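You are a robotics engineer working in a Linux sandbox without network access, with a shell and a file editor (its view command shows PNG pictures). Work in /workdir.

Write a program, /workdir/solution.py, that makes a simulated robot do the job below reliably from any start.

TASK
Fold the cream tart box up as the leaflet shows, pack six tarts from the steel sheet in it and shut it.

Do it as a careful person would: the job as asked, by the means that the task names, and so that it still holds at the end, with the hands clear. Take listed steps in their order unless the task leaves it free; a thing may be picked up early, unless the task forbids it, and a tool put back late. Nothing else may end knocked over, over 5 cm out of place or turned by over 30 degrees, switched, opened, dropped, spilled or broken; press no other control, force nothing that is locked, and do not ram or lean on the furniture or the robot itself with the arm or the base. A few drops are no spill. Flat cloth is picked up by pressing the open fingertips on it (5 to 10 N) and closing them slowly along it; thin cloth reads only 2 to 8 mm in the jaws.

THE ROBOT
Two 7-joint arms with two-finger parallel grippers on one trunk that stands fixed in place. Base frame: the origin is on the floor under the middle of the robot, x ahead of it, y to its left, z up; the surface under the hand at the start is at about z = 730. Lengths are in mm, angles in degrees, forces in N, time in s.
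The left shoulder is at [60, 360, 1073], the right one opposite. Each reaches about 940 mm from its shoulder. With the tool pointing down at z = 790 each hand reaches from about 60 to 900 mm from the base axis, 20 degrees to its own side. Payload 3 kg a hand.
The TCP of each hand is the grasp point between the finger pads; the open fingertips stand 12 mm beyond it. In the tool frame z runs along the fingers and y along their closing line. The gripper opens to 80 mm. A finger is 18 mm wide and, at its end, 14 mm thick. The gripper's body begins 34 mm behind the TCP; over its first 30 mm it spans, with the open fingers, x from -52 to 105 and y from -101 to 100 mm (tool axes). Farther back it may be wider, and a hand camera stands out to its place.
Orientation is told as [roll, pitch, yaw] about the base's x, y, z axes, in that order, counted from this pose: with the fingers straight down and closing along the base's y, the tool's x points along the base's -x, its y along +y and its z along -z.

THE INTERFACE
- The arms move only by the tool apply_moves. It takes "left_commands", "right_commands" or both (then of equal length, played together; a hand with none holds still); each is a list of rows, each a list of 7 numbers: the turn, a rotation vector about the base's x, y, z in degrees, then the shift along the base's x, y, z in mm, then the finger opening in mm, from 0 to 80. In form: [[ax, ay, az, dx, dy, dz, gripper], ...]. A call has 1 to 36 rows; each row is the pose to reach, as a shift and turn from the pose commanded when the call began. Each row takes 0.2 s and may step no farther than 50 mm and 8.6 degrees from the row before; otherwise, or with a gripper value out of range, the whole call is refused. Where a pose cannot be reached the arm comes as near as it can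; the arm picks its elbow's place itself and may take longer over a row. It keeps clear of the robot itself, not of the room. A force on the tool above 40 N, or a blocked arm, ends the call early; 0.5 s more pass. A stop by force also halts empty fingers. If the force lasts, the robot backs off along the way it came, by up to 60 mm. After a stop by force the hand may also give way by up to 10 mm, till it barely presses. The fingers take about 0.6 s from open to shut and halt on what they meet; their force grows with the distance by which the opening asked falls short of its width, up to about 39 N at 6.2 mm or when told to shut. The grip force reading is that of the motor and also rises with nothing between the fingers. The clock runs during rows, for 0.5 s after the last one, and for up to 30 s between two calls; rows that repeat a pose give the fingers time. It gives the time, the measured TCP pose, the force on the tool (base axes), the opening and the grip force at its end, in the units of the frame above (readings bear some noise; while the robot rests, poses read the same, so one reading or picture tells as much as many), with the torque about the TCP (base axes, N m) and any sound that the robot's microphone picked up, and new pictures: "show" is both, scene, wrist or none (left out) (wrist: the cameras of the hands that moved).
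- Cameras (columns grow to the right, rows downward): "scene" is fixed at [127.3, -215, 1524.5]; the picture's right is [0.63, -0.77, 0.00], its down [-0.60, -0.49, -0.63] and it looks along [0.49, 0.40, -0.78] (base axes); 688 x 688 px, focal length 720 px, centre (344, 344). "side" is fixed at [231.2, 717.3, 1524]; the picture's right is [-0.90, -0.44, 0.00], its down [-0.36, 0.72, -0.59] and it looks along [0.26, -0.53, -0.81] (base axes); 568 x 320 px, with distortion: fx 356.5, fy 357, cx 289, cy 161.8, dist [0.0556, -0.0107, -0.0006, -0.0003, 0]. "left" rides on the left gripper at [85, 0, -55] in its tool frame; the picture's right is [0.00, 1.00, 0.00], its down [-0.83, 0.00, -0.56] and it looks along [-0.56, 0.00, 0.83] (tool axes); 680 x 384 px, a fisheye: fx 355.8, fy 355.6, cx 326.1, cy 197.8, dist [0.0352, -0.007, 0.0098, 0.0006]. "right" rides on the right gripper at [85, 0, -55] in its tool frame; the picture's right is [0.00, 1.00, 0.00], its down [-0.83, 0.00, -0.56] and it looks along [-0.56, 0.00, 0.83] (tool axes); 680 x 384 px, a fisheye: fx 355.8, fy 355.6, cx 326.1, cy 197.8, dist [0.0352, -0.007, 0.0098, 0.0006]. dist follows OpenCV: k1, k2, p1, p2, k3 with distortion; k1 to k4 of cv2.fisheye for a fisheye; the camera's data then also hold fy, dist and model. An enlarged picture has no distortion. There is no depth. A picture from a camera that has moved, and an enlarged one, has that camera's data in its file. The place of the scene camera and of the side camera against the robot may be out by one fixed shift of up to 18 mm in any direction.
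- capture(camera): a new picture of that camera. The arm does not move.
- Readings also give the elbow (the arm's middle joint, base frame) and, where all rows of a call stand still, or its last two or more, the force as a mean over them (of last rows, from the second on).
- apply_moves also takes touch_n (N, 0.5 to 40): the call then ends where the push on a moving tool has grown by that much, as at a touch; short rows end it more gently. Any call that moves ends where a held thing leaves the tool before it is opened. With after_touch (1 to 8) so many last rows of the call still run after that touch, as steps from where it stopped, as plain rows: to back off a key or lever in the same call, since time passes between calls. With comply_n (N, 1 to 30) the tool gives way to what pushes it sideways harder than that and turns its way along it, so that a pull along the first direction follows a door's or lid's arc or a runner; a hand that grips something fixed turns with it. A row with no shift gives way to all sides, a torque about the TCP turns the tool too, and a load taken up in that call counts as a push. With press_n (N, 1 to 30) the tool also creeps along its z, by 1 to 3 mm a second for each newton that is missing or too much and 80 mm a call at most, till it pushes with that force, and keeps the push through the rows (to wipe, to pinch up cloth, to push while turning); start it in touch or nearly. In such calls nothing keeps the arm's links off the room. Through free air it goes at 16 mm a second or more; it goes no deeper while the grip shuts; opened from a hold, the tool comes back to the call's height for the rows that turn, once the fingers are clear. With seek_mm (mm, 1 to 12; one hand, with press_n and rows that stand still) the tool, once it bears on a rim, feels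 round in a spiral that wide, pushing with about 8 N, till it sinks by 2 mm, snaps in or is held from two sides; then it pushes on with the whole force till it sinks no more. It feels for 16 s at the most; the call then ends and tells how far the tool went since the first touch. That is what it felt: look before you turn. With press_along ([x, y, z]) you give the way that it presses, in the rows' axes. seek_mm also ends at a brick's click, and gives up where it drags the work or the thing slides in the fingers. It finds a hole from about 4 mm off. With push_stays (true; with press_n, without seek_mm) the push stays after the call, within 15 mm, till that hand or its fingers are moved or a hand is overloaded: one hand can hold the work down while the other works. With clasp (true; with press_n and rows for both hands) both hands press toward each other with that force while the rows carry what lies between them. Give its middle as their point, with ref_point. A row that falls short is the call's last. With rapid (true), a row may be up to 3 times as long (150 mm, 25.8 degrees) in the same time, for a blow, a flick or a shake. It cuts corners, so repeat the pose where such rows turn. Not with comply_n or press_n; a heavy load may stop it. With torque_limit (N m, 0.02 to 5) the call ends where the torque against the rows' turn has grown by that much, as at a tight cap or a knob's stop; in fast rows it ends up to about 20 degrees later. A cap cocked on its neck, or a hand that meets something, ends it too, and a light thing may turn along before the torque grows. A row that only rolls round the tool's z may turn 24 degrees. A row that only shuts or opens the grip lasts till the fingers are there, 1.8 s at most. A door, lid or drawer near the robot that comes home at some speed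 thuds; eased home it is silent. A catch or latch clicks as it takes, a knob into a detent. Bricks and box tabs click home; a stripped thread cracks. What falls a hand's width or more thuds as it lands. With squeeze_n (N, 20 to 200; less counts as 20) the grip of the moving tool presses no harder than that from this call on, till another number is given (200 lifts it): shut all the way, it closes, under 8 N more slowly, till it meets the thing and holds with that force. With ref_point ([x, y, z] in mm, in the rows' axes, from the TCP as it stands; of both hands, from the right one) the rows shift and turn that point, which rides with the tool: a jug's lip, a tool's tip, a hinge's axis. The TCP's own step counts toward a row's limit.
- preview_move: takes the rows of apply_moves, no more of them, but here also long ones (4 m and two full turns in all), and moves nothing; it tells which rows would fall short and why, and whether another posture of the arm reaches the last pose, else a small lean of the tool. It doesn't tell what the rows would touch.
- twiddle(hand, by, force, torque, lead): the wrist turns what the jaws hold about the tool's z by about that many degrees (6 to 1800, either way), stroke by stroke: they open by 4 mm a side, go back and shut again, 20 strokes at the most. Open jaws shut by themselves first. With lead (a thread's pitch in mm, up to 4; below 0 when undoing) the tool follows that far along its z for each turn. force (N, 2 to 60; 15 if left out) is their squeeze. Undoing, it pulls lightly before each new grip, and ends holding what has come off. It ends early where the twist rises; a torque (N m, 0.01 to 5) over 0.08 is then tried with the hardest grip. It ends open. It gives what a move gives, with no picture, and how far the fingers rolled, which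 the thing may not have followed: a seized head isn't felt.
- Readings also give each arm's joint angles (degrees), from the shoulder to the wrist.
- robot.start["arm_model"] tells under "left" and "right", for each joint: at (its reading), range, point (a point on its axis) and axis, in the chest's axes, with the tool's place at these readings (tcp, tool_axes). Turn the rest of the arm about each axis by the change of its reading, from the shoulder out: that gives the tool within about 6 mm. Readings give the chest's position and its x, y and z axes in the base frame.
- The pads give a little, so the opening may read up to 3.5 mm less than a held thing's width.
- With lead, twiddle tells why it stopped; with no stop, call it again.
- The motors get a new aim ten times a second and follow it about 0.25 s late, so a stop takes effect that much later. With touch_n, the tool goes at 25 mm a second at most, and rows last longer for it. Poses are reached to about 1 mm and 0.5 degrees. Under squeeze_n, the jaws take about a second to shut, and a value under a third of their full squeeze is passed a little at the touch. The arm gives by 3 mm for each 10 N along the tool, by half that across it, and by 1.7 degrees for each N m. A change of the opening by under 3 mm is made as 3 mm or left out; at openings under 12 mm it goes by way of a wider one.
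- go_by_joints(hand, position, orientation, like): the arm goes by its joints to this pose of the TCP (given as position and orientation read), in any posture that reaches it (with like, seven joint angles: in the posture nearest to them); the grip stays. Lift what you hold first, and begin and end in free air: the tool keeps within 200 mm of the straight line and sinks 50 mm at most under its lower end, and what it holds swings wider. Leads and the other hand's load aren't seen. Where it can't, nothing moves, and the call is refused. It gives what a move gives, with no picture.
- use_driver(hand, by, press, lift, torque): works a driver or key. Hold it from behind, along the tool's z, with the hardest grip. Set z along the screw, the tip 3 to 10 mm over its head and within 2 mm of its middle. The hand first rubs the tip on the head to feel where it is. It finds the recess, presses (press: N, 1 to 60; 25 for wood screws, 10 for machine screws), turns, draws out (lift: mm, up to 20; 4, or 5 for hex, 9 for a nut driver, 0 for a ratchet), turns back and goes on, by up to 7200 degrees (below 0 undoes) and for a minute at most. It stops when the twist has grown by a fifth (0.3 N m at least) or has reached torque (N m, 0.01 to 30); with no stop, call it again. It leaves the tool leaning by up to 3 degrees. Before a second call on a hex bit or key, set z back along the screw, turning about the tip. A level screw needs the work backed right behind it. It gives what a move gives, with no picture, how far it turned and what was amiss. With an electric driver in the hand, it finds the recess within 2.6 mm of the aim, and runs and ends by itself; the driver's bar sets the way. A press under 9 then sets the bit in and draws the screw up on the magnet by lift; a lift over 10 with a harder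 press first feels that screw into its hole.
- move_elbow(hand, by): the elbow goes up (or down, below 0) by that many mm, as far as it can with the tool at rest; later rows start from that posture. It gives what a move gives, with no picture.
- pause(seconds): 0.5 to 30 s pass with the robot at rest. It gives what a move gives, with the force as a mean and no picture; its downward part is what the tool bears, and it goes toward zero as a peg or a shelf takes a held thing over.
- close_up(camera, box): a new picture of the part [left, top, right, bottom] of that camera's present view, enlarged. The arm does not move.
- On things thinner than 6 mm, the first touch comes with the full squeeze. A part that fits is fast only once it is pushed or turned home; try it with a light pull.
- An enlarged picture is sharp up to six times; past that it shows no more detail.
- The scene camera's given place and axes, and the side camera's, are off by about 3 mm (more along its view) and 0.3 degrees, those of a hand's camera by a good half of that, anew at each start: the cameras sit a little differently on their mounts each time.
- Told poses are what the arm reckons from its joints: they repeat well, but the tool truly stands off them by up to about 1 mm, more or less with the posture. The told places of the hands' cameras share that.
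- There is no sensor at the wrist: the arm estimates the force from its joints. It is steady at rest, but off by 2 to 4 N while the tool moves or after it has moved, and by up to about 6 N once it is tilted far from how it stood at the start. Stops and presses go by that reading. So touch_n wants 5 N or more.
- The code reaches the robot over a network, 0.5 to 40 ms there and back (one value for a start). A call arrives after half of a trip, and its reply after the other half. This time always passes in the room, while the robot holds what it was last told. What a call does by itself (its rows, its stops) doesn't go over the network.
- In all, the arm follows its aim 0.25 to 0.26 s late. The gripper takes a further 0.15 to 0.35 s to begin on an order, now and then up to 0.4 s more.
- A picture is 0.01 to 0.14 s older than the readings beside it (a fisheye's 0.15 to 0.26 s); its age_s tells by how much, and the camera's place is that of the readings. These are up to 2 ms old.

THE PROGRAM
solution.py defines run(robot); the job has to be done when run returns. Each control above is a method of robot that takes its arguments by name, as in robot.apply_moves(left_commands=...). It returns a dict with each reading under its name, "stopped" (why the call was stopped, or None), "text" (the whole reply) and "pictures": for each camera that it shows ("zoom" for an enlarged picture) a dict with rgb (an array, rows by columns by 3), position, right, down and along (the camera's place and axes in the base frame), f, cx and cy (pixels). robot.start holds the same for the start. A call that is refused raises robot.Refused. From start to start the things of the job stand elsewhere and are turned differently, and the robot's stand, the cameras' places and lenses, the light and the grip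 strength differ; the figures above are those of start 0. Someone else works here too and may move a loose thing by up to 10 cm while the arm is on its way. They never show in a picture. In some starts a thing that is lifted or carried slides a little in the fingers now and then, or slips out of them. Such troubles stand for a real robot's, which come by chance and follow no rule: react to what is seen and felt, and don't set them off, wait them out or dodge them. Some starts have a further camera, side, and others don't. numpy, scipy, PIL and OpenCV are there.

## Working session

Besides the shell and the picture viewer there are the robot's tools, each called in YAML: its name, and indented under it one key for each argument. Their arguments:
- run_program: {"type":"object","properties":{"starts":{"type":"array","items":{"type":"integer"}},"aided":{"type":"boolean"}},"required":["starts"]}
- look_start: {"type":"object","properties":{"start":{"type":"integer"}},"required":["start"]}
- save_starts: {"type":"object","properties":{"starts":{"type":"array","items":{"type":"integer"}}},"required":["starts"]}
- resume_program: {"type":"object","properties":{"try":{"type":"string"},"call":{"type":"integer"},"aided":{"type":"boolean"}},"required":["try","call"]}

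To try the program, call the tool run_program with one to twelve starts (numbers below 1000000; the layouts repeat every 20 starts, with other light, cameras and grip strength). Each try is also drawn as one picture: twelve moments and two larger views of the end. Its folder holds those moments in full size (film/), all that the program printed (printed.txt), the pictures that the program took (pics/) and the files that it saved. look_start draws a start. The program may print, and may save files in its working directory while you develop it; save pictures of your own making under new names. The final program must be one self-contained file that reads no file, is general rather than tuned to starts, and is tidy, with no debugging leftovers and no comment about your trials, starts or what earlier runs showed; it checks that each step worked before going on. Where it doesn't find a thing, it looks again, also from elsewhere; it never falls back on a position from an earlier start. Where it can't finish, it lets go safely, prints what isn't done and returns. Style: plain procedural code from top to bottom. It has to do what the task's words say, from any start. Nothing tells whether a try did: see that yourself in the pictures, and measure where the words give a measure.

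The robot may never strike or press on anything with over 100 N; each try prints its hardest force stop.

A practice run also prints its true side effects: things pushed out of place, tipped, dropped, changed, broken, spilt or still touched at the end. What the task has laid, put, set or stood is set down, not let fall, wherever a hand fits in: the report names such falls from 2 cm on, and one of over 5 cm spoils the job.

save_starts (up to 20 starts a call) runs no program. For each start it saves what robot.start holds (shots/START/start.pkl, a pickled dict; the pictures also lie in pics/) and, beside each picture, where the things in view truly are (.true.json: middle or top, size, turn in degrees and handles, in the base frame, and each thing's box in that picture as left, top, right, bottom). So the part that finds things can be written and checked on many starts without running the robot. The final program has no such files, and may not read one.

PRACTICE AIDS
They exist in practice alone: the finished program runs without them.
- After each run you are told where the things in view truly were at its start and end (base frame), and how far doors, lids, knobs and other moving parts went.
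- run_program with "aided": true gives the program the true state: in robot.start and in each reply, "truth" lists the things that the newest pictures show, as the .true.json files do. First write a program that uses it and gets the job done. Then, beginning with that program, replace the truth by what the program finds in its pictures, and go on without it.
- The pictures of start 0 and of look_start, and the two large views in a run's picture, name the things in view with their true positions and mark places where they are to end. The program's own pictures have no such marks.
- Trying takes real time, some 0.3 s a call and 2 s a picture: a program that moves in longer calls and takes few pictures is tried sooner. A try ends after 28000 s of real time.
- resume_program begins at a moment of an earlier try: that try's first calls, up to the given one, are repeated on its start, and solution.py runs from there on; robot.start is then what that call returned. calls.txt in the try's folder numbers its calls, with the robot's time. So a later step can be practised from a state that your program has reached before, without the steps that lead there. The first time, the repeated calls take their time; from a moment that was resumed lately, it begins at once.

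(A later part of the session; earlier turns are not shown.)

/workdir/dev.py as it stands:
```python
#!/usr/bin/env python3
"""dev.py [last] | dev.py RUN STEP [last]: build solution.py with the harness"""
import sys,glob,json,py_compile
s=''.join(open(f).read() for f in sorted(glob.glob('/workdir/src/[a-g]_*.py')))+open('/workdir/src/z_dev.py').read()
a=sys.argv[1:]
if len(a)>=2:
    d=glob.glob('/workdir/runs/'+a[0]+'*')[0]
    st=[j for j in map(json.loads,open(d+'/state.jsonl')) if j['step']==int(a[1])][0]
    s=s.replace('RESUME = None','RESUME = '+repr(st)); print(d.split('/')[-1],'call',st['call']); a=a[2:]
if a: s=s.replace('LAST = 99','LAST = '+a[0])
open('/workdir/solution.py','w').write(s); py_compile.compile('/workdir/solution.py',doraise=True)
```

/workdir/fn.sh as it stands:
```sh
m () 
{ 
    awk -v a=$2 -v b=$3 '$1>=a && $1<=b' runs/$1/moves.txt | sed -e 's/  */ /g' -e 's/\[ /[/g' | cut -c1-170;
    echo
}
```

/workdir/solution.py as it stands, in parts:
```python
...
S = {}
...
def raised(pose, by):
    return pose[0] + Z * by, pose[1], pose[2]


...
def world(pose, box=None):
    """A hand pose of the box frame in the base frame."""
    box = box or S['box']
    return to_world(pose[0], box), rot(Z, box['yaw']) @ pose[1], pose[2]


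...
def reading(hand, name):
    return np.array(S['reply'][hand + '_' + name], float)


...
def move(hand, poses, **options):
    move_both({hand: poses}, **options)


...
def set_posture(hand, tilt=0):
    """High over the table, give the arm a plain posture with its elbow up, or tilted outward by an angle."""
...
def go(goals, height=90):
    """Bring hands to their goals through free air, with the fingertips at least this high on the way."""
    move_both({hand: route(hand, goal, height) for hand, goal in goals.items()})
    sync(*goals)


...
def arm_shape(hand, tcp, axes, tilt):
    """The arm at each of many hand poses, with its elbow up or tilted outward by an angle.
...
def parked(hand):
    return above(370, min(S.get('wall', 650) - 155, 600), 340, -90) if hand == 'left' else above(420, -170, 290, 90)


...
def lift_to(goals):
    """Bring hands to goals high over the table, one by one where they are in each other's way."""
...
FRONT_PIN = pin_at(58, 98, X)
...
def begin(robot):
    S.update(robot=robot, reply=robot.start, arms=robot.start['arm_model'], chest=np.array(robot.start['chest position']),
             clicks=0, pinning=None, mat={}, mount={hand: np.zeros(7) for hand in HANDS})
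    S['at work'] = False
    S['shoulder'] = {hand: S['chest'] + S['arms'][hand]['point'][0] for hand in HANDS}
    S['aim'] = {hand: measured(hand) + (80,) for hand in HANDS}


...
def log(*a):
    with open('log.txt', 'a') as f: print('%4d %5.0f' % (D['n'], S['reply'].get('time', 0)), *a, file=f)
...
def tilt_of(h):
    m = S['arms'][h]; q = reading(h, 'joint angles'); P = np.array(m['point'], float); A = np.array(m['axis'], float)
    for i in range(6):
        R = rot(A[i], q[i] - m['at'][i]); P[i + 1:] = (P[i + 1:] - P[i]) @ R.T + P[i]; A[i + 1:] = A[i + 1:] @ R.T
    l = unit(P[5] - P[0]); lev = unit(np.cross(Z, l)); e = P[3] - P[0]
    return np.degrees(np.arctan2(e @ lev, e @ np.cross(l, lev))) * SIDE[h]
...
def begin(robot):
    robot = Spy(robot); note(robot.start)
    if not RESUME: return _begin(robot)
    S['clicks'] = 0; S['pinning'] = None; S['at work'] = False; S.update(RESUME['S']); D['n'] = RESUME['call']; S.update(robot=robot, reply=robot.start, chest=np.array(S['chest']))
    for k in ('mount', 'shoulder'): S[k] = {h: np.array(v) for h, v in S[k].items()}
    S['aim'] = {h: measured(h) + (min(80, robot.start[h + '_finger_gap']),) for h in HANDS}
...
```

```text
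truly, at the end (base frame, mm): cream tart box middle [528.0, 195.0, 731.0], turned 19.0 degrees; tart middle [475.0, 207.0, 743.0], turned -161.0 degrees; cream tart box inside top [528.0, 197.0, 733.0], turned 19.0 degrees; tart middle [518.0, 222.0, 743.0], turned 149.0 degrees; tart middle [562.0, 237.0, 743.0], turned 98.0 degrees; tart middle [490.0, 159.0, 743.0], turned -137.0 degrees; tart middle [535.0, 175.0, 743.0], turned 173.0 degrees; tart middle [579.0, 191.0, 743.0], turned 123.0 degrees; cream tart box wall top middle [553.0, 126.0, 777.0], turned to 85.4 degrees (shut 90.0, open 0.0); cream tart box lid middle [526.0, 202.0, 775.0], turned to 93.8 degrees (shut 90.0, open 0.0); cream tart box left front ear middle [493.0, 105.0, 754.0], turned to 89.6 degrees (shut 90.0, open 0.0); cream tart box lid flap middle [550.0, 133.0, 756.0], turned to 85.8 degrees (shut 90.0, open 0.0); cream tart box inner wall middle [551.0, 129.0, 755.0], turned to 93.7 degrees (shut 90.0, open 0.0); cream tart box front wall middle [554.0, 122.0, 754.0], turned to 89.4 degrees (shut 90.0, open 0.0); cream tart box left lid wing middle [445.0, 171.0, 758.0], turned to 90.4 degrees (shut 90.0, open 0.0); cream tart box left side middle [442.0, 165.0, 754.0], turned to 89.7 degrees (shut 90.0, open 0.0)
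truly, parts that move: cream tart box right side turns from 90 (shut) to 0 (open) degrees: 0 at the start, 0 to 140.9 on the way, 89.5 at the end; cream tart box right back ear turns from 90 (shut) to 0 (open) degrees: 0 at the start, -13.6 to 146.4 on the way, 89.4 at the end; cream tart box right front ear turns from 90 (shut) to 0 (open) degrees: -0 at the start, -13.6 to 149.7 on the way, 89.6 at the end; cream tart box back wall turns from 90 (shut) to 0 (open) degrees: -0 at the start, -0.4 to 90.5 on the way, 87.2 at the end; cream tart box right lid wing turns from 90 (shut) to 0 (open) degrees: 0 at the start, 0 to 152 on the way, 90.6 at the end; cream tart box front wall turns from 90 (shut) to 0 (open) degrees: -0 at the start, -0 to 90.8 on the way, 89.4 at the end; cream tart box inner wall turns from 90 (shut) to 0 (open) degrees: 0 at the start, 0 to 109.6 on the way, 93.7 at the end; cream tart box lid flap turns from 90 (shut) to 0 (open) degrees: 0 at the start, 0 to 115.6 on the way, 85.8 at the end
The box is folded, packed and shut.

start 49: the program ran to its end; ended at 1170 s after 651 calls; force stops 0; side effects: none; picture: runs/106_start49/film.png
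truly, at the start (base frame, mm): cream tart box middle [487.0, 224.0, 731.0], turned 27.0 degrees; tart middle [436.0, -110.0, 744.0], turned -34.0 degrees; cream tart box inside top [486.0, 225.0, 733.0], turned 27.0 degrees; tart middle [363.0, -117.0, 744.0], turned 16.0 degrees; tart middle [508.0, -103.0, 744.0], turned -84.0 degrees; tart middle [356.0, -43.0, 744.0], turned 41.0 degrees; tart middle [429.0, -36.0, 744.0], turned -9.0 degrees; tart middle [501.0, -29.0, 744.0], turned -59.0 degrees; basket middle [505.0, -325.0, 748.0], turned -90.0 degrees; cream tart box back wall middle [442.0, 312.0, 731.0], turned to -0.0 degrees (shut 90.0, open 0.0); cream tart box right back ear middle [544.0, 363.0, 731.0], turned to 0.0 degrees (shut 90.0, open 0.0); cream tart box right side middle [589.0, 275.0, 731.0], turned to 0.0 degrees (shut 90.0, open 0.0); cream tart box lid middle [400.0, 396.0, 731.0], turned to 0.0 degrees (shut 90.0, open 0.0); cream tart box front wall middle [532.0, 135.0, 731.0], turned to -0.0 degrees (shut 90.0, open 0.0); leaflet middle [766.0, 275.0, 863.0], turned -95.0 degrees; cream tart box left back ear middle [341.0, 260.0, 731.0], turned to 0.0 degrees (shut 90.0, open 0.0)
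truly, at the end (base frame, mm): cream tart box middle [463.0, 233.0, 731.0], turned 14.0 degrees; tart middle [411.0, 250.0, 743.0], turned -61.0 degrees; cream tart box inside top [463.0, 235.0, 733.0], turned 14.0 degrees; tart middle [456.0, 261.0, 743.0], turned -11.0 degrees; tart middle [502.0, 273.0, 743.0], turned 40.0 degrees; tart middle [423.0, 202.0, 743.0], turned -86.0 degrees; tart middle [469.0, 213.0, 743.0], turned -34.0 degrees; tart middle [514.0, 225.0, 743.0], turned 15.0 degrees; cream tart box wall top middle [482.0, 162.0, 777.0], turned to 85.6 degrees (shut 90.0, open 0.0); cream tart box lid middle [462.0, 240.0, 773.0], turned to 95.3 degrees (shut 90.0, open 0.0); cream tart box inner wall middle [481.0, 166.0, 755.0], turned to 93.4 degrees (shut 90.0, open 0.0); cream tart box left front ear middle [421.0, 147.0, 754.0], turned to 89.6 degrees (shut 90.0, open 0.0); cream tart box front wall middle [483.0, 159.0, 754.0], turned to 89.4 degrees (shut 90.0, open 0.0); cream tart box lid flap middle [480.0, 170.0, 752.0], turned to 84.4 degrees (shut 90.0, open 0.0); cream tart box left lid wing middle [378.0, 217.0, 756.0], turned to 90.9 degrees (shut 90.0, open 0.0); cream tart box left side middle [375.0, 211.0, 754.0], turned to 89.8 degrees (shut 90.0, open 0.0)
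truly, parts that move: cream tart box back wall turns from 90 (shut) to 0 (open) degrees: -0 at the start, -0.5 to 90.5 on the way, 87.4 at the end; cream tart box right back ear turns from 90 (shut) to 0 (open) degrees: 0 at the start, -11.3 to 141.3 on the way, 89.4 at the end; cream tart box right side turns from 90 (shut) to 0 (open) degrees: 0 at the start, 0 to 139.9 on the way, 89.7 at the end; cream tart box lid turns from 90 (shut) to 0 (open) degrees: 0 at the start, 0 to 95.3 on the way, 95.3 at the end; cream tart box front wall turns from 90 (shut) to 0 (open) degrees: -0 at the start, -0 to 90.2 on the way, 89.4 at the end; cream tart box left back ear turns from 90 (shut) to 0 (open) degrees: 0 at the start, -16.1 to 146.5 on the way, 89.4 at the end; cream tart box right lid wing turns from 90 (shut) to 0 (open) degrees: 0 at the start, 0 to 152.3 on the way, 90.4 at the end; cream tart box lid flap turns from 90 (shut) to 0 (open) degrees: 0 at the start, 0 to 112.9 on the way, 84.4 at the end
Trouble: the arms have too little room here
The box is folded, packed and shut.

start 50: the program ran to its end; ended at 1171 s after 641 calls; force stops 0; side effects: none; picture: runs/106_start50/film.png
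truly, at the start (base frame, mm): cream tart box middle [468.0, 238.0, 731.0], turned 32.0 degrees; tart middle [479.0, -99.0, 744.0], turned -22.0 degrees; cream tart box inside top [467.0, 239.0, 733.0], turned 32.0 degrees; tart middle [525.0, -6.0, 744.0], turned -47.0 degrees; tart middle [410.0, -122.0, 744.0], turned 28.0 degrees; tart middle [456.0, -29.0, 744.0], turned 3.0 degrees; tart middle [387.0, -52.0, 744.0], turned 53.0 degrees; tart middle [548.0, -76.0, 744.0], turned -72.0 degrees; cream tart box front wall middle [521.0, 154.0, 731.0], turned to -0.0 degrees (shut 90.0, open 0.0); cream tart box wall top middle [535.0, 132.0, 731.0], turned to -0.0 degrees (shut 90.0, open 0.0); cream tart box left side middle [371.0, 177.0, 731.0], turned to 0.0 degrees (shut 90.0, open 0.0); cream tart box right side middle [564.0, 299.0, 731.0], turned to 0.0 degrees (shut 90.0, open 0.0); cream tart box inner wall middle [548.0, 110.0, 731.0], turned to 0.0 degrees (shut 90.0, open 0.0); cream tart box back wall middle [415.0, 322.0, 731.0], turned to -0.0 degrees (shut 90.0, open 0.0); cream tart box left front ear middle [426.0, 91.0, 731.0], turned to -0.0 degrees (shut 90.0, open 0.0); cream tart box right front ear middle [619.0, 212.0, 731.0], turned to -0.0 degrees (shut 90.0, open 0.0)
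truly, at the end (base frame, mm): cream tart box middle [449.0, 244.0, 731.0], turned 15.0 degrees; cream tart box inside top [449.0, 245.0, 733.0], turned 15.0 degrees; tart middle [442.0, 271.0, 743.0], turned 3.0 degrees; tart middle [488.0, 283.0, 743.0], turned 52.0 degrees; tart middle [455.0, 224.0, 743.0], turned -22.0 degrees; tart middle [501.0, 235.0, 743.0], turned 29.0 degrees; cream tart box wall top middle [468.0, 173.0, 777.0], turned to 86.2 degrees (shut 90.0, open 0.0); cream tart box lid middle [448.0, 249.0, 773.0], turned to 93.5 degrees (shut 90.0, open 0.0); cream tart box inner wall middle [467.0, 176.0, 755.0], turned to 92.8 degrees (shut 90.0, open 0.0); cream tart box left front ear middle [407.0, 156.0, 754.0], turned to 89.6 degrees (shut 90.0, open 0.0); cream tart box front wall middle [469.0, 169.0, 754.0], turned to 89.4 degrees (shut 90.0, open 0.0); cream tart box lid flap middle [466.0, 180.0, 752.0], turned to 86.5 degrees (shut 90.0, open 0.0); cream tart box left lid wing middle [364.0, 225.0, 756.0], turned to 90.5 degrees (shut 90.0, open 0.0); cream tart box left side middle [361.0, 220.0, 754.0], turned to 89.8 degrees (shut 90.0, open 0.0); cream tart box back wall middle [429.0, 318.0, 754.0], turned to 89.1 degrees (shut 90.0, open 0.0); cream tart box right lid wing middle [532.0, 269.0, 756.0], turned to 91.1 degrees (shut 90.0, open 0.0)
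truly, parts that move: cream tart box front wall turns from 90 (shut) to 0 (open) degrees: -0 at the start, -0 to 90.6 on the way, 89.4 at the end; cream tart box wall top turns from 90 (shut) to 0 (open) degrees: -0 at the start, -0 to 97.7 on the way, 86.2 at the end; cream tart box left side turns from 90 (shut) to 0 (open) degrees: 0 at the start, -0.1 to 142.3 on the way, 89.8 at the end; cream tart box right side turns from 90 (shut) to 0 (open) degrees: 0 at the start, 0 to 141.1 on the way, 89.5 at the end; cream tart box inner wall turns from 90 (shut) to 0 (open) degrees: 0 at the start, 0 to 108.8 on the way, 92.8 at the end; cream tart box back wall turns from 90 (shut) to 0 (open) degrees: -0 at the start, -0.3 to 90.6 on the way, 89.1 at the end; cream tart box left front ear turns from 90 (shut) to 0 (open) degrees: -0 at the start, -17.7 to 143.6 on the way, 89.6 at the end; cream tart box right front ear turns from 90 (shut) to 0 (open) degrees: -0 at the start, -13.8 to 146.6 on the way, 89.6 at the end
Trouble: a hand fell short of its aim
The box is folded, packed and shut.

start 51: the program ran to its end; ended at 762 s after 361 calls; force stops 8, the hardest at 45 N; side effects: none; picture: runs/106_start51/film.png
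truly, at the start (base frame, mm): cream tart box middle [600.0, 180.0, 731.0], turned 7.0 degrees; tart middle [490.0, -142.0, 744.0], turned 117.0 degrees; cream tart box inside top [600.0, 182.0, 733.0], turned 7.0 degrees; tart middle [632.0, -62.0, 744.0], turned -168.0 degrees; tart middle [487.0, -68.0, 744.0], turned 92.0 degrees; tart middle [560.0, -65.0, 744.0], turned 142.0 degrees; tart middle [563.0, -139.0, 744.0], turned 167.0 degrees; tart middle [636.0, -136.0, 744.0], turned -143.0 degrees; cream tart box left back ear middle [475.0, 263.0, 731.0], turned to 0.0 degrees (shut 90.0, open 0.0); cream tart box left side middle [487.0, 165.0, 731.0], turned to 0.0 degrees (shut 90.0, open 0.0); steel sheet middle [561.0, -102.0, 734.0], turned -88.0 degrees; cream tart box back wall middle [587.0, 278.0, 731.0], turned to -0.0 degrees (shut 90.0, open 0.0); cream tart box left lid wing middle [472.0, 361.0, 731.0], turned to 0.0 degrees (shut 90.0, open 0.0); cream tart box left front ear middle [500.0, 64.0, 731.0], turned to -0.0 degrees (shut 90.0, open 0.0); basket middle [555.0, -375.0, 748.0], turned -90.0 degrees; cream tart box lid middle [575.0, 372.0, 731.0], turned to 0.0 degrees (shut 90.0, open 0.0)
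truly, at the end (base frame, mm): cream tart box middle [477.0, 252.0, 731.0], turned 2.0 degrees; tart middle [490.0, -142.0, 744.0], turned 117.0 degrees; cream tart box inside top [477.0, 254.0, 733.0], turned 2.0 degrees; tart middle [632.0, -62.0, 744.0], turned -168.0 degrees; tart middle [487.0, -68.0, 744.0], turned 92.0 degrees; tart middle [560.0, -65.0, 744.0], turned 142.0 degrees; tart middle [563.0, -139.0, 744.0], turned 167.0 degrees; tart middle [636.0, -136.0, 744.0], turned -143.0 degrees; cream tart box inner wall middle [481.0, 163.0, 789.0], turned to 26.3 degrees (shut 90.0, open 0.0); cream tart box wall top middle [481.0, 147.0, 769.0], turned to 56.4 degrees (shut 90.0, open 0.0); cream tart box left front ear middle [415.0, 174.0, 756.0], turned to 85.3 degrees (shut 90.0, open 0.0); cream tart box front wall middle [481.0, 161.0, 749.0], turned to 49.3 degrees (shut 90.0, open 0.0); cream tart box right front ear middle [546.0, 180.0, 757.0], turned to 87.2 degrees (shut 90.0, open 0.0); cream tart box left side middle [384.0, 249.0, 754.0], turned to 85.8 degrees (shut 90.0, open 0.0); cream tart box right side middle [571.0, 256.0, 754.0], turned to 84.0 degrees (shut 90.0, open 0.0); cream tart box lid middle [470.0, 445.0, 731.0], turned to -0.0 degrees (shut 90.0, open 0.0)
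truly, parts that move: cream tart box left back ear turns from 90 (shut) to 0 (open) degrees: 0 at the start, -19.8 to 148.9 on the way, 87.8 at the end; cream tart box left side turns from 90 (shut) to 0 (open) degrees: 0 at the start, -0.1 to 143.1 on the way, 85.8 at the end; cream tart box back wall turns from 90 (shut) to 0 (open) degrees: -0 at the start, -0.1 to 0.1 on the way, 0 at the end; cream tart box left lid wing turns from 90 (shut) to 0 (open) degrees: 0 at the start, 0 to 0.2 on the way, 0.2 at the end; cream tart box left front ear turns from 90 (shut) to 0 (open) degrees: -0 at the start, -19.9 to 145 on the way, 85.3 at the end; cream tart box lid turns from 90 (shut) to 0 (open) degrees: 0 at the start, 0 to 0.1 on the way, -0 at the end; cream tart box lid flap turns from 90 (shut) to 0 (open) degrees: 0 at the start, 0 to 0.2 on the way, 0.2 at the end; cream tart box right lid wing turns from 90 (shut) to 0 (open) degrees: 0 at the start, 0 to 0.3 on the way, 0.3 at the end
Trouble: stopped in row 3 (left hand): the force on the tool passed its limit at 40 N (the readings are from after the stop); the commanded pose is now the measured one
Trouble: stopped in row 36 (right hand): the force on the tool passed its limit at 44 N (the readings are from after the stop); the commanded pose is now the measured one
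Trouble: stopped in row 36 (right hand): the force on the tool passed its limit at 45 N (the readings are from after the stop); the commanded pose is now the measured one
Trouble: stopped in row 36 (right hand): the force on the tool passed its limit at 40 N (the readings are from after the stop); the commanded pose is now the measured one
Trouble: stopped in row 36 (right hand): the force on the tool passed its limit at 44 N (the readings are from after the stop); the commanded pose is now the measured one
Trouble: stopped in row 36 (right hand): the force on the tool passed its limit at 42 N (the readings are from after the stop); the commanded pose is now the measured one
Trouble: stopped in row 36 (right hand): the force on the tool passed its limit at 43 N (the readings are from after the stop); the commanded pose is now the measured one
Trouble: stopped in row 36 (right hand): the force on the tool passed its limit at 42 N (the readings are from after the stop); the commanded pose is now the measured one
Not done: the front wall is not locked

start 56: the program ran to its end; ended at 1002 s after 561 calls; force stops 1, the hardest at 40 N; side effects: none; picture: runs/106_start56/film.png
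truly, at the start (base frame, mm): cream tart box middle [480.0, 106.0, 731.0], turned 11.0 degrees; tart middle [554.0, -132.0, 744.0], turned -18.0 degrees; cream tart box inside top [480.0, 107.0, 733.0], turned 11.0 degrees; tart middle [627.0, -136.0, 744.0], turned -68.0 degrees; tart middle [481.0, -128.0, 744.0], turned 32.0 degrees; tart middle [623.0, -210.0, 744.0], turned -93.0 degrees; tart middle [550.0, -206.0, 744.0], turned -43.0 degrees; tart middle [477.0, -202.0, 744.0], turned 7.0 degrees; cream tart box front wall middle [499.0, 8.0, 731.0], turned to -0.0 degrees (shut 90.0, open 0.0); cream tart box wall top middle [504.0, -17.0, 731.0], turned to -0.0 degrees (shut 90.0, open 0.0); cream tart box left side middle [368.0, 84.0, 731.0], turned to 0.0 degrees (shut 90.0, open 0.0); cream tart box inner wall middle [509.0, -42.0, 731.0], turned to 0.0 degrees (shut 90.0, open 0.0); cream tart box left front ear middle [387.0, -16.0, 731.0], turned to -0.0 degrees (shut 90.0, open 0.0); cream tart box right side middle [592.0, 127.0, 731.0], turned to 0.0 degrees (shut 90.0, open 0.0); cream tart box back wall middle [462.0, 203.0, 731.0], turned to -0.0 degrees (shut 90.0, open 0.0); cream tart box right front ear middle [611.0, 27.0, 731.0], turned to -0.0 degrees (shut 90.0, open 0.0)
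truly, at the end (base frame, mm): cream tart box middle [575.0, 152.0, 731.0], turned 19.0 degrees; tart middle [522.0, 163.0, 743.0], turned 29.0 degrees; cream tart box inside top [575.0, 154.0, 733.0], turned 19.0 degrees; tart middle [565.0, 178.0, 743.0], turned -25.0 degrees; tart middle [611.0, 194.0, 743.0], turned -71.0 degrees; tart middle [538.0, 116.0, 743.0], turned 7.0 degrees; tart middle [582.0, 132.0, 743.0], turned -46.0 degrees; tart middle [627.0, 147.0, 743.0], turned -96.0 degrees; cream tart box wall top middle [599.0, 83.0, 777.0], turned to 86.3 degrees (shut 90.0, open 0.0); cream tart box lid middle [573.0, 159.0, 777.0], turned to 92.4 degrees (shut 90.0, open 0.0); cream tart box lid flap middle [597.0, 91.0, 759.0], turned to 87.1 degrees (shut 90.0, open 0.0); cream tart box left front ear middle [540.0, 62.0, 754.0], turned to 89.6 degrees (shut 90.0, open 0.0); cream tart box inner wall middle [598.0, 87.0, 755.0], turned to 92.8 degrees (shut 90.0, open 0.0); cream tart box front wall middle [600.0, 80.0, 754.0], turned to 89.4 degrees (shut 90.0, open 0.0); cream tart box left lid wing middle [492.0, 128.0, 760.0], turned to 91.0 degrees (shut 90.0, open 0.0); cream tart box left side middle [489.0, 122.0, 754.0], turned to 90.0 degrees (shut 90.0, open 0.0)
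truly, parts that move: cream tart box front wall turns from 90 (shut) to 0 (open) degrees: -0 at the start, -0 to 90.6 on the way, 89.4 at the end; cream tart box wall top turns from 90 (shut) to 0 (open) degrees: -0 at the start, -0 to 97.6 on the way, 86.3 at the end; cream tart box left side turns from 90 (shut) to 0 (open) degrees: 0 at the start, -0.1 to 142.1 on the way, 90 at the end; cream tart box inner wall turns from 90 (shut) to 0 (open) degrees: 0 at the start, 0 to 108.9 on the way, 92.8 at the end; cream tart box left front ear turns from 90 (shut) to 0 (open) degrees: -0 at the start, -17.4 to 141.9 on the way, 89.6 at the end; cream tart box right side turns from 90 (shut) to 0 (open) degrees: 0 at the start, 0 to 139.9 on the way, 89.4 at the end; cream tart box back wall turns from 90 (shut) to 0 (open) degrees: -0 at the start, -0.6 to 90.6 on the way, 87.2 at the end; cream tart box right front ear turns from 90 (shut) to 0 (open) degrees: -0 at the start, -0.7 to 146.8 on the way, 89.6 at the end
Trouble: stopped in row 7 (left hand): the force on the tool passed its limit at 40 N (the readings are from after the stop); the commanded pose is now the measured one
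Trouble: the tart has slipped
The box is folded, packed and shut.
```

```bash
cd /workdir; ./sm.sh 106; grep -h "preview" runs/106*/log.txt | cut -c1-230
```

```text
106_start41 [1@12 x2 mv] [2@74 x2 ] [7@229 x4 235:guard*2, 235:the arms have too little room here*2, mv*2] [12@451 x7 496:loss*5] [13@632 DONE t=1208]
106_start42 [7@205 x4 211:guard*2, 211:the arms have too little room here*2, mv*2] [12@424 x8 462:loss*4, 554:notheld*2, 555:the tart has slipped] [13@619 DONE t=1143]
106_start43 [3@89 x4 mv, 103:(left hand): the arm was blocked (arm near the other arm)*3] [7@223 x4 229:guard*2, 229:the arms have too little room here*2, mv*2] [12@443 x14 457:loss*5, 549:a hand fell short of its aim, mv, 609:the tart is not where it was seen*5, 734:Not done: not all six tarts are packed]
106_start45 [1@12 mv*2, 19:(right hand):  40 N] [7@223 x8 229:guard*7, 229:the arms have too little room here*3, mv*4, 268:a hand fell short of its aim, 349:(right hand):  45 N, 368:(right hand):  42 N, 386:(right hand):  40 N, 405:(right hand):  44 N, 415:Not done: the front wall is not locked]
106_start46 [1@12 x2 mv] [7@216 x4 ] [12@408 x7 421:loss*6] [13@574 DONE t=1102]
106_start47 [1@12 x2 mv] [7@189 x2 207:loss] [10@296 x2 ] [12@369 x7 381:loss*5] [13@539 DONE t=1043]
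106_start49 [7@195 x3 201:guard, 201:the arms have too little room here, mv] [8@266 x2 mv] [10@355 x2 mv] [12@443 x7 456:loss*5] [13@626 DONE t=1170]
106_start50 [2@49 x2 mv] [7@235 x3 253:guard*2, 253:a hand fell short of its aim, mv] [12@426 x7 mv, 449:loss*5] [13@616 DONE t=1170]
106_start51 [1@11 x2 mv*2] [7@201 x8 220:(left hand):  40 N, 221:loss, 240:(right hand):  44 N*2, 258:(right hand):  45 N, 277:(right hand):  40 N, 314:(right hand):  42 N*2, 333:(right hand):  43 N, 361:Not done: the front wall is not locked]
106_start56 [7@185 x2 ] [11@319 x2 329:(left hand):  40 N] [12@358 x8 393:loss*4, 400:notheld*2, 401:the tart has slipped] [13@538 DONE t=1002]
 235   510    !! preview left hand would fall short: row 9 (row 9: the arm would meet the other arm; short by 60.0 mm and 0.0 degrees; another posture of the arm reaches the last pose)
 260   552    !! preview left hand would fall short: row 9 (row 9: the arm would meet the other arm; short by 64.0 mm and 0.0 degrees; another posture of the arm reaches the last pose) right hand would fall short: row 8 (row 8: th
 211   435    !! preview left hand would fall short: row 9 (row 9: the arm would meet the other arm; short by 50.0 mm and 0.0 degrees; another posture of the arm reaches the last pose) right hand would fall short: row 8 (row 8: th
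 236   475    !! preview right hand would fall short: row 8 (row 8: the arm would meet the other arm; short by 11.0 mm and 0.0 degrees; another posture of the arm reaches the last pose)
 229   469    !! preview left hand would fall short: row 9 (row 9: the arm would meet the other arm; short by 64.0 mm and 0.0 degrees; another posture of the arm reaches the last pose)
 255   514    !! preview right hand would fall short: row 7, 8, 9 (row 7: the arm would meet the other arm; short by 17.0 mm and 3.0 degrees; another posture of the arm reaches the last pose)
 229   466    !! preview left hand would fall short: row 9 (row 9: the arm would meet the other arm; short by 61.0 mm and 0.0 degrees; another posture of the arm reaches the last pose)
 296   585    !! preview left hand would fall short: row 9 (row 9: the arm would meet the other arm; short by 73.0 mm and 0.0 degrees; another posture of the arm reaches the last pose)
 320   624    !! preview left hand would fall short: row 9 (row 9: the arm would meet the other arm; short by 73.0 mm and 0.0 degrees; another posture of the arm reaches the last pose)
 201   405    !! preview left hand would fall short: row 9 (row 9: the arm would meet the other arm; short by 60.0 mm and 0.0 degrees; another posture of the arm reaches the last pose)
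```

```bash
cd /workdir; . fn.sh; for s in 41 42 43 45 49 50 51 46 47 56; do echo "== $s"; awk '/ STEP 7/{on=1} / STEP 8/{on=0} on' runs/106_start$s/log.txt | grep "room\|preview\|carry\|!! \[" | head -9 | cut -c1-120; done 2>&1 | grep -v "PRINT" | head -70; m 106_start41 229 233; m 106_start42 205 209; m 106_start50 236 254
```

```text
== 41
 229   500   room [-22.  17.  14.] 17
 235   510    !! preview left hand would fall short: row 9 (row 9: the arm would meet the other arm; short by 60.0 mm an
 241   520   carry to [375. 347.  13.]
 254   543   room [-24.  17.  14.] 15
 260   552    !! preview left hand would fall short: row 9 (row 9: the arm would meet the other arm; short by 64.0 mm an
 266   562   carry to [396. 392.  22.]
 279   585   room [-24.  17.  14.] 17
== 42
 205   426   room [-21.  17.  14.] 17
 211   435    !! preview left hand would fall short: row 9 (row 9: the arm would meet the other arm; short by 50.0 mm an
 217   444   carry to [434. 257.  38.]
 231   469   room [18. 15. 13.] 18
 236   475    !! preview right hand would fall short: row 8 (row 8: the arm would meet the other arm; short by 11.0 mm a
 241   482   carry to [446. 308.  29.]
 254   503   room [-16.  17.  14.] 17
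== 43
 223   460   room [-24.  17.  14.] 17
 229   469    !! preview left hand would fall short: row 9 (row 9: the arm would meet the other arm; short by 64.0 mm an
 235   479   carry to [434. 272.  38.]
 249   505   room [-4. 17. 14.] 17
 255   514    !! preview right hand would fall short: row 7, 8, 9 (row 7: the arm would meet the other arm; short by 17.
 261   523   carry to [485. 239.  43.]
 274   545   room [20. 17. 14.] 20
== 45
 223   457   room [-24.  17.  14.] 17
 229   466    !! preview left hand would fall short: row 9 (row 9: the arm would meet the other arm; short by 61.0 mm an
 235   475   carry to [404. 269.  26.]
 249   498   room [16. 17. 14.] 17
 277   551   carry to [344. 149.   4.]
 290   577   room [-24.  17.  14.] 17
 296   585    !! preview left hand would fall short: row 9 (row 9: the arm would meet the other arm; short by 73.0 mm an
== 49
 195   397   room [-21.  17.  14.] 17
 201   405    !! preview left hand would fall short: row 9 (row 9: the arm would meet the other arm; short by 60.0 mm an
 207   415   carry to [455. 239.  40.]
 221   439   room [18. 17. 14.] 18
 256   501   room [20. 17. 14.] 20
== 50
 235   491   room [-23.  17.  14.] 17
 264   543   carry to [389. 329.   5.]
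 275   566   room [-20.  17.  14.] 17
 304   620   room [20. 17. 14.] 19
== 51
 201   436   room [-24.  17.  14.] 17
 230   491   room [-24.  17.  14.] 17
 248   532   room [-23.  17.  14.] 17
 267   571   room [-24.  17.  14.] 17
 286   610   room [-24.  17.  14.] 17
 304   647   room [-23.  17.  14.] 17
 323   685   room [-24.  17.  14.] 17
 341   722   room [-24.  16.  14.] 16
== 46
 216   468   room [-24.  17.  14.] 17
 252   538   room [20. 17. 14.] 20
 262   550   room [-24.  17.  14.] 17
 287   597   room [20. 17. 14.] 20
== 47
 189   412   room [-20.  17.  14.] 17
 222   477   room [20. 17. 14.] 20
== 56
 185   383   room [-17.  17.  14.] 17
 220   450   room [20. 17. 14.] 20
230 505.2 go L* [58. 97.9 142.9] F [1.3 -0.4 1.4] g80.1/0.1 tl 2 ey 376 | R* [-103. -286.2 80.7] F [-0.4 0.9 -1.6] g14.3/0.0 tl -1 ey -237 | 
232 509.8 go L* [58. 98.5 77.5] F [1.4 -0.8 1.9] g80.1/0.0 tl -8 ey 317 | R* [-18.9 -205.8 79.5] F [0.4 0.7 -1.7] g14.3/0.1 tl -2 ey -186 | 

206 430.7 go L* [58.4 97.9 143.2] F [1.3 2.1 0.6] g80.0/0.1 tl 2 ey 378 | R* [-95.3 -303.1 79.5] F [-0.5 -0.4 -0.1] g13.0/0.0 tl -1 ey -234 | 
208 434.9 go L* [57.9 97.8 77.8] F [-1. 0.3 0.2] g80.0/0.0 tl -9 ey 311 | R* [-18.4 -206. 80.3] F [-0.7 -1.2 0.1] g13.0/0.1 tl -2 ey -179 | 

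236 495.2 go L* [58.3 97.9 142.9] F [-0.1 0.5 0. ] g80.0/0.1 tl 1 ey 370 | R* [-96.9 -278.7 79.4] F [-0.5 -0.4 1.9] g13.0/0.0 tl 0 ey -246 | 
238 499.5 go L* [58. 98.3 77.7] F [-0.4 0.4 1. ] g80.0/0.1 tl -9 ey 302 | R* [-18.4 -204.4 80.1] F [-0.5 -0.3 1.5] g13.0/0.0 tl -0 ey -199 | 
242 501.2 press_down L* [58.1 97.8 6.1] F [-0.2 0.1 0.6] g80.0/0.1 tl -4 ey 315 | R [-18.5 -204.4 80.2] F [0.1 -0.8 1.3] g13.0/0.1 tl -0 ey -199 | 
243 502.7 press_down L* [58. 97.4 3.2] F [-3.9 -3.7 23.2] g80.0/0.0 tl -2 ey 331 | R [-18.7 -204.7 80.3] F [-0.6 -0.2 0.9] g13.0/0.1 tl -0 ey -199 | 
244 503.5 press_down L* [58. 97.4 3.1] F [-4.3 -0.3 26.3] g80.0/0.1 tl -2 ey 331 | R [-18.8 -204.6 80.3] F [-0.6 -0.4 1. ] g13.0/0.1 tl -0 ey -199 | 
245 505.2 skim_height L [58. 97.4 3.1] F [-4.1 -0.6 26. ] g80.0/0.0 tl -2 ey 331 | R* [-18.8 -195.5 3.4] F [-0.5 -0.2 1. ] g13.0/0.1 tl 0 ey -162 | 
246 507.1 skim_height L [58. 97.4 3.1] F [-3.8 -0.4 25.6] g80.0/0.1 tl -2 ey 331 | R* [-18.6 -195.7 0.6] F [-2.2 -1.3 6.1] g13.0/0.3 tl 0 ey -160 | 
247 508.2 skim_height L [58. 97.4 3.1] F [-3.9 -0.4 25.8] g80.0/0.1 tl -2 ey 331 | R* [-17.9 -195.2 1.7] F [-1.5 -1.6 0.7] g13.0/0.0 tl 0 ey -161 | 
248 510.5 push_edge L [59. 99. 3.2] F [-1.6 6.1 25. ] g79.9/0.0 tl -2 ey 332 | R* [-17.9 -190. 1. ] F [-3.5 -15.7 5.5] g12.0/0.0 tl 0 ey -159 | 
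249 511.2 push_edge L [59.1 99.2 3.2] F [-1.1 7.3 25. ] g79.9/0.2 tl -2 ey 333 | R* [-18.2 -189.5 0.9] F [-2.9 -17.9 5.5] g11.8/0.1 tl 0 ey -159 | 
250 514.7 lift_front_edge L [59.6 100. 3.3] F [-0.2 7.8 24.2] g79.9/0.0 tl -2 ey 332 | R* [-18.3 -168.3 47.7] F [-1.4 -6.9 2.9] g13.4/0.0 tl 6 ey -193 | 
251 517.0 lift_front_edge L [59.6 100. 3.3] F [-0.2 7.5 24.4] g79.9/0.0 tl -2 ey 332 | R* [-17.8 -198.8 4.3] F [-0.7 1.3 4.7] g13.9/0.0 tl 7 ey -190 | 
252 525.2 roll_front L [59.5 99.7 3.3] F [-0.4 6.3 25.4] g79.9/0.0 tl -2 ey 332 | R* [-68.2 -69. 55.6] F [0.2 0.4 6.4] g38.6/0.6 tl 5 ey -152 | 
253 527.7 roll_front L [59.6 99.6 3.3] F [-0.2 5.9 24.5] g80.0/0.1 tl -2 ey 332 | R* [-67.8 -68.8 22.4] F [-0.9 1.5 7. ] g38.8/1.2 tl 2 ey -128 | 
254 528.8 let_go L* [59.6 99.5 3.4] F [-2.8 1.6 14.1] g80.0/0.0 tl -1 ey 337 | R [-67.8 -69. 22.2] F [-1. 1.1 6.6] g38.8/0.7 tl 2 ey -128 | 
```

```bash
cd /workdir; ./dev.py 106_start42 7; cat >> solution.py <<'EOF'

def run(robot):
    begin(robot)
    def rep(t):
        log(t, 'tl %.0f' % tilt_of('left'), reading('left','elbow'), reading('left','joint angles'))
    lift_to({'right': parked('right')})
    g = world(raised(FRONT_PIN, 75))
    go({'left': raised(g, 65)}, 200); rep('over')
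    for tilt in (15, 28):
        log('wanted', arm_shape('left', S['aim']['left'][0][None], S['aim']['left'][1][None], tilt)[0][0])
        set_posture('left', tilt); rep('set %d' % tilt); log(S['reply']['text'][:300].replace('\n', ' '))
        move('left', [S['aim']['left']] * 3); rep('still')
        move('left', [raised(g, 30)]); rep('down 35')
        move('left', [g] * 3); rep('down 65')
        move('left', [raised(g, -50)] * 3, mm=15); rep('down 115')
        move('left', [raised(g, 65)] * 3); rep('up')
    set_posture('left', 0); rep('set 0')
    for by in (-10, -10, -20):
        S['reply'] = S['robot'].move_elbow(hand='left', by=by); rep('elbow %d' % by); log(S['reply']['text'][:200].replace('\n', ' '))
    move('left', [g] * 3); rep('down 65')
    move('left', [raised(g, -50)] * 3, mm=15); rep('down 115')
    move('left', [raised(g, 65)] * 3); rep('up')
    S['reply'] = S['robot'].move_elbow(hand='left', by=250); rep('elbow up'); log(S['reply']['text'][:200].replace('\n', ' '))
EOF
```

```text
106_start42 call 205
```

resume_program:
  try: "106_start42"
  call: 205

```text
start 42: the program ran to its end; ended at 466 s after 23 calls; force stops 0; side effects: none; picture: runs/107_start42/film.png
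truly, at the start (base frame, mm): cream tart box middle [468.0, 257.0, 731.0], turned -9.0 degrees; tart middle [393.0, -11.0, 744.0], turned -17.0 degrees; cream tart box inside top [468.0, 259.0, 733.0], turned -9.0 degrees; tart middle [317.0, -82.0, 744.0], turned 8.0 degrees; tart middle [390.0, -85.0, 744.0], turned -42.0 degrees; tart middle [320.0, -8.0, 744.0], turned 33.0 degrees; tart middle [466.0, -15.0, 744.0], turned -67.0 degrees; tart middle [463.0, -88.0, 744.0], turned -92.0 degrees; leaflet middle [750.0, 259.0, 863.0], turned -95.0 degrees; cream tart box right back ear middle [596.0, 336.0, 731.0], turned to 0.0 degrees (shut 90.0, open 0.0); cream tart box right side middle [581.0, 239.0, 731.0], turned to 0.0 degrees (shut 90.0, open 0.0); cream tart box right lid wing middle [602.0, 434.0, 731.0], turned to 0.0 degrees (shut 90.0, open 0.0); cream tart box back wall middle [484.0, 355.0, 731.0], turned to -0.0 degrees (shut 90.0, open 0.0); cream tart box right front ear middle [565.0, 138.0, 731.0], turned to -0.0 degrees (shut 90.0, open 0.0); cream tart box lid middle [499.0, 448.0, 731.0], turned to 0.0 degrees (shut 90.0, open 0.0); cream tart box front wall middle [452.0, 159.0, 731.0], turned to -0.0 degrees (shut 90.0, open 0.0)
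truly, at the end (base frame, mm): cream tart box middle [381.0, 314.0, 732.0], turned 4.0 degrees; tart middle [393.0, -11.0, 744.0], turned -17.0 degrees; cream tart box inside top [381.0, 316.0, 733.0], turned 4.0 degrees; tart middle [317.0, -82.0, 744.0], turned 8.0 degrees; tart middle [390.0, -85.0, 744.0], turned -42.0 degrees; tart middle [320.0, -8.0, 744.0], turned 33.0 degrees; tart middle [466.0, -15.0, 744.0], turned -67.0 degrees; tart middle [463.0, -88.0, 744.0], turned -92.0 degrees; cream tart box right back ear middle [443.0, 394.0, 756.0], turned to 87.5 degrees (shut 90.0, open 0.0); cream tart box back wall middle [373.0, 413.0, 732.0], turned to -0.0 degrees (shut 90.0, open 0.0); cream tart box right side middle [474.0, 322.0, 754.0], turned to 84.4 degrees (shut 90.0, open 0.0); cream tart box left back ear middle [307.0, 384.0, 756.0], turned to 85.4 degrees (shut 90.0, open 0.0); cream tart box right lid wing middle [469.0, 518.0, 732.0], turned to 0.2 degrees (shut 90.0, open 0.0); cream tart box lid middle [366.0, 507.0, 731.0], turned to 0.0 degrees (shut 90.0, open 0.0); cream tart box right front ear middle [452.0, 244.0, 757.0], turned to 84.4 degrees (shut 90.0, open 0.0); cream tart box left side middle [287.0, 307.0, 754.0], turned to 84.5 degrees (shut 90.0, open 0.0)
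truly, parts that move: cream tart box right back ear turns from 90 (shut) to 0 (open) degrees: 0 at the start, -13.5 to 148 on the way, 87.5 at the end; cream tart box right side turns from 90 (shut) to 0 (open) degrees: 0 at the start, 0 to 140.9 on the way, 84.4 at the end; cream tart box right lid wing turns from 90 (shut) to 0 (open) degrees: 0 at the start, 0 to 0.2 on the way, 0.2 at the end; cream tart box back wall turns from 90 (shut) to 0 (open) degrees: -0 at the start, -0.4 to 0.3 on the way, -0 at the end; cream tart box right front ear turns from 90 (shut) to 0 (open) degrees: -0 at the start, -13.5 to 142.7 on the way, 84.4 at the end; cream tart box lid turns from 90 (shut) to 0 (open) degrees: 0 at the start, -0.1 to 0.1 on the way, 0 at the end; cream tart box front wall turns from 90 (shut) to 0 (open) degrees: -0 at the start, -0.1 to 0.3 on the way, 0 at the end; cream tart box left lid wing turns from 90 (shut) to 0 (open) degrees: 0 at the start, 0 to 0.2 on the way, 0.1 at the end
```

```bash
cd /workdir; cut -c1-250 runs/107*/log.txt
```

```text
 208   435 over tl 2 [  98.   377.9 1396.9] [   5.6   -7.7  -15.   160.5   -4.5   27.1 -181.3]
 208   435 wanted [  85.3  451.8 1385.4]
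 209   437 set 15 tl 14 [  86.1  449.  1386. ] [  51.8  -15.8  -66.1  159.2  -29.4   30.8 -163.6]
 209   437 time: 437.3 left_position: [431.9, 415.3, 885.3] left_orientation: [-0.1, -0.1, -176.0] left_contact_force: [0.0, -0.3, 1.1] left_ft_torque: [-0.06, -0.17, -0.03] left_finger_gap: 80.0 left_finger_force: 0.1 left_joint angles: [51.8, -15.8
 210   438 still tl 14 [  86.1  449.  1386. ] [  51.7  -15.8  -66.1  159.2  -29.4   30.8 -163.7]
 211   439 down 35 tl 4 [ 134.   397.1 1389.2] [  71.6   -4.   -82.7  160.5  -10.4   20.3 -177.5]
 212   441 down 65 tl -8 [ 180.2  318.  1374. ] [  49.5   10.6  -50.9  158.7   30.7   16.7 -206.7]
 213   443 down 115 tl -4 [ 234.2  342.9 1349.1] [  11.5   17.8  -12.3  156.3   32.9    7.3 -209.1]
 214   444 up tl 5 [  95.1  393.  1395.8] [  21.    -8.8  -31.7  160.6   -9.7   27.1 -177.9]
 214   444 wanted [  71.   520.3 1357.3]
 215   446 set 28 tl 27 [  70.9  516.9 1359. ] [  62.9  -27.8  -79.9  157.4  -48.    38.3 -150.8]
 215   446 time: 446.2 left_position: [431.1, 415.1, 885.3] left_orientation: [-0.1, 0.0, -176.2] left_contact_force: [-0.2, 0.6, -0.1] left_ft_torque: [-0.13, -0.13, 0.06] left_finger_gap: 80.0 left_finger_force: 0.2 left_joint angles: [62.9, -27.8,
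 216   447 still tl 27 [  70.9  516.9 1359. ] [  62.8  -27.7  -79.8  157.4  -47.9   38.3 -150.9]
 217   448 down 35 tl 22 [ 111.1  499.  1364. ] [  76.6  -21.7  -95.1  157.3  -48.5   29.6 -150.6]
 218   449 down 65 tl 20 [ 143.   504.1 1354.2] [  92.8  -21.9 -112.9  155.9  -54.5   25.1 -146.1]
 219   451 down 115 tl 23 [ 184.9  534.8 1318.9] [ 109.   -29.9 -132.2  151.1  -71.3   23.  -133.8]
 220   453 up tl 25 [  74.   505.1 1365. ] [  61.9  -25.5  -78.9  157.7  -44.7   36.4 -153.5]
 221   456 set 0 tl 0 [ 100.2  365.9 1397. ] [  -8.2   -7.6   -0.3  160.6   -0.2   27.  -184.6]
 222   458 elbow -10 tl -10 [ 108.1  309.1 1392. ] [ -58.9  -12.    54.8  160.    20.8   28.6 -199.4]
 222   458 time: 457.8 left_position: [431.4, 415.0, 884.8] left_orientation: [0.0, 0.0, -176.3] left_contact_force: [-0.3, -0.6, -0.5] left_ft_torque: [0.09, -0.01, -0.01] left_finger_gap: 80.0 left_finger_forc
 223   459 elbow -10 tl -15 [ 110.9  276.  1384. ] [ -70.2  -16.7   68.   159.2   31.1   31.1 -206.7]
 223   459 time: 458.9 left_position: [431.4, 415.0, 884.9] left_orientation: [0.0, 0.0, -176.3] left_contact_force: [0.4, -0.9, -0.1] left_ft_torque: [0.13, 0.03, -0.07] left_finger_gap: 80.0 left_finger_force:
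 224   460 elbow -20 tl -15 [ 111.  276. 1385.] [ -70.2  -16.7   68.   159.2   31.1   31.  -206.6]
 224   460 time: 459.7 left_position: [431.3, 415.2, 884.8] left_orientation: [-0.1, 0.0, -176.3] left_contact_force: [0.4, -0.6, -0.2] left_ft_torque: [0.09, 0.03, -0.07] left_finger_gap: 80.0 left_finger_force
 225   461 down 65 tl 8 [ 162.9  430.1 1374.9] [ -63.8    9.9   48.6  159.1  -28.2   15.9 -164.1]
 226   463 down 115 tl 10 [ 211.2  467.2 1342.1] [ -46.7   20.8   26.7  153.9  -52.5   11.7 -145.4]
 227   465 up tl -12 [ 109.   296.  1388.9] [ -63.9  -13.8   60.6  159.8   25.2   29.4 -202.3]
 228   466 elbow up tl -6 [ 104.9  330.  1395. ] [ -45.    -9.5   39.4  160.5   13.2   27.4 -193.8]
 228   466 time: 466.4 left_position: [431.1, 415.0, 885.1] left_orientation: [0.0, 0.1, -176.0] left_contact_force: [-1.8, 0.6, -0.8] left_ft_torque: [-0.08, -0.08, -0.03] left_finger_gap: 80.0 left_finger_forc
```

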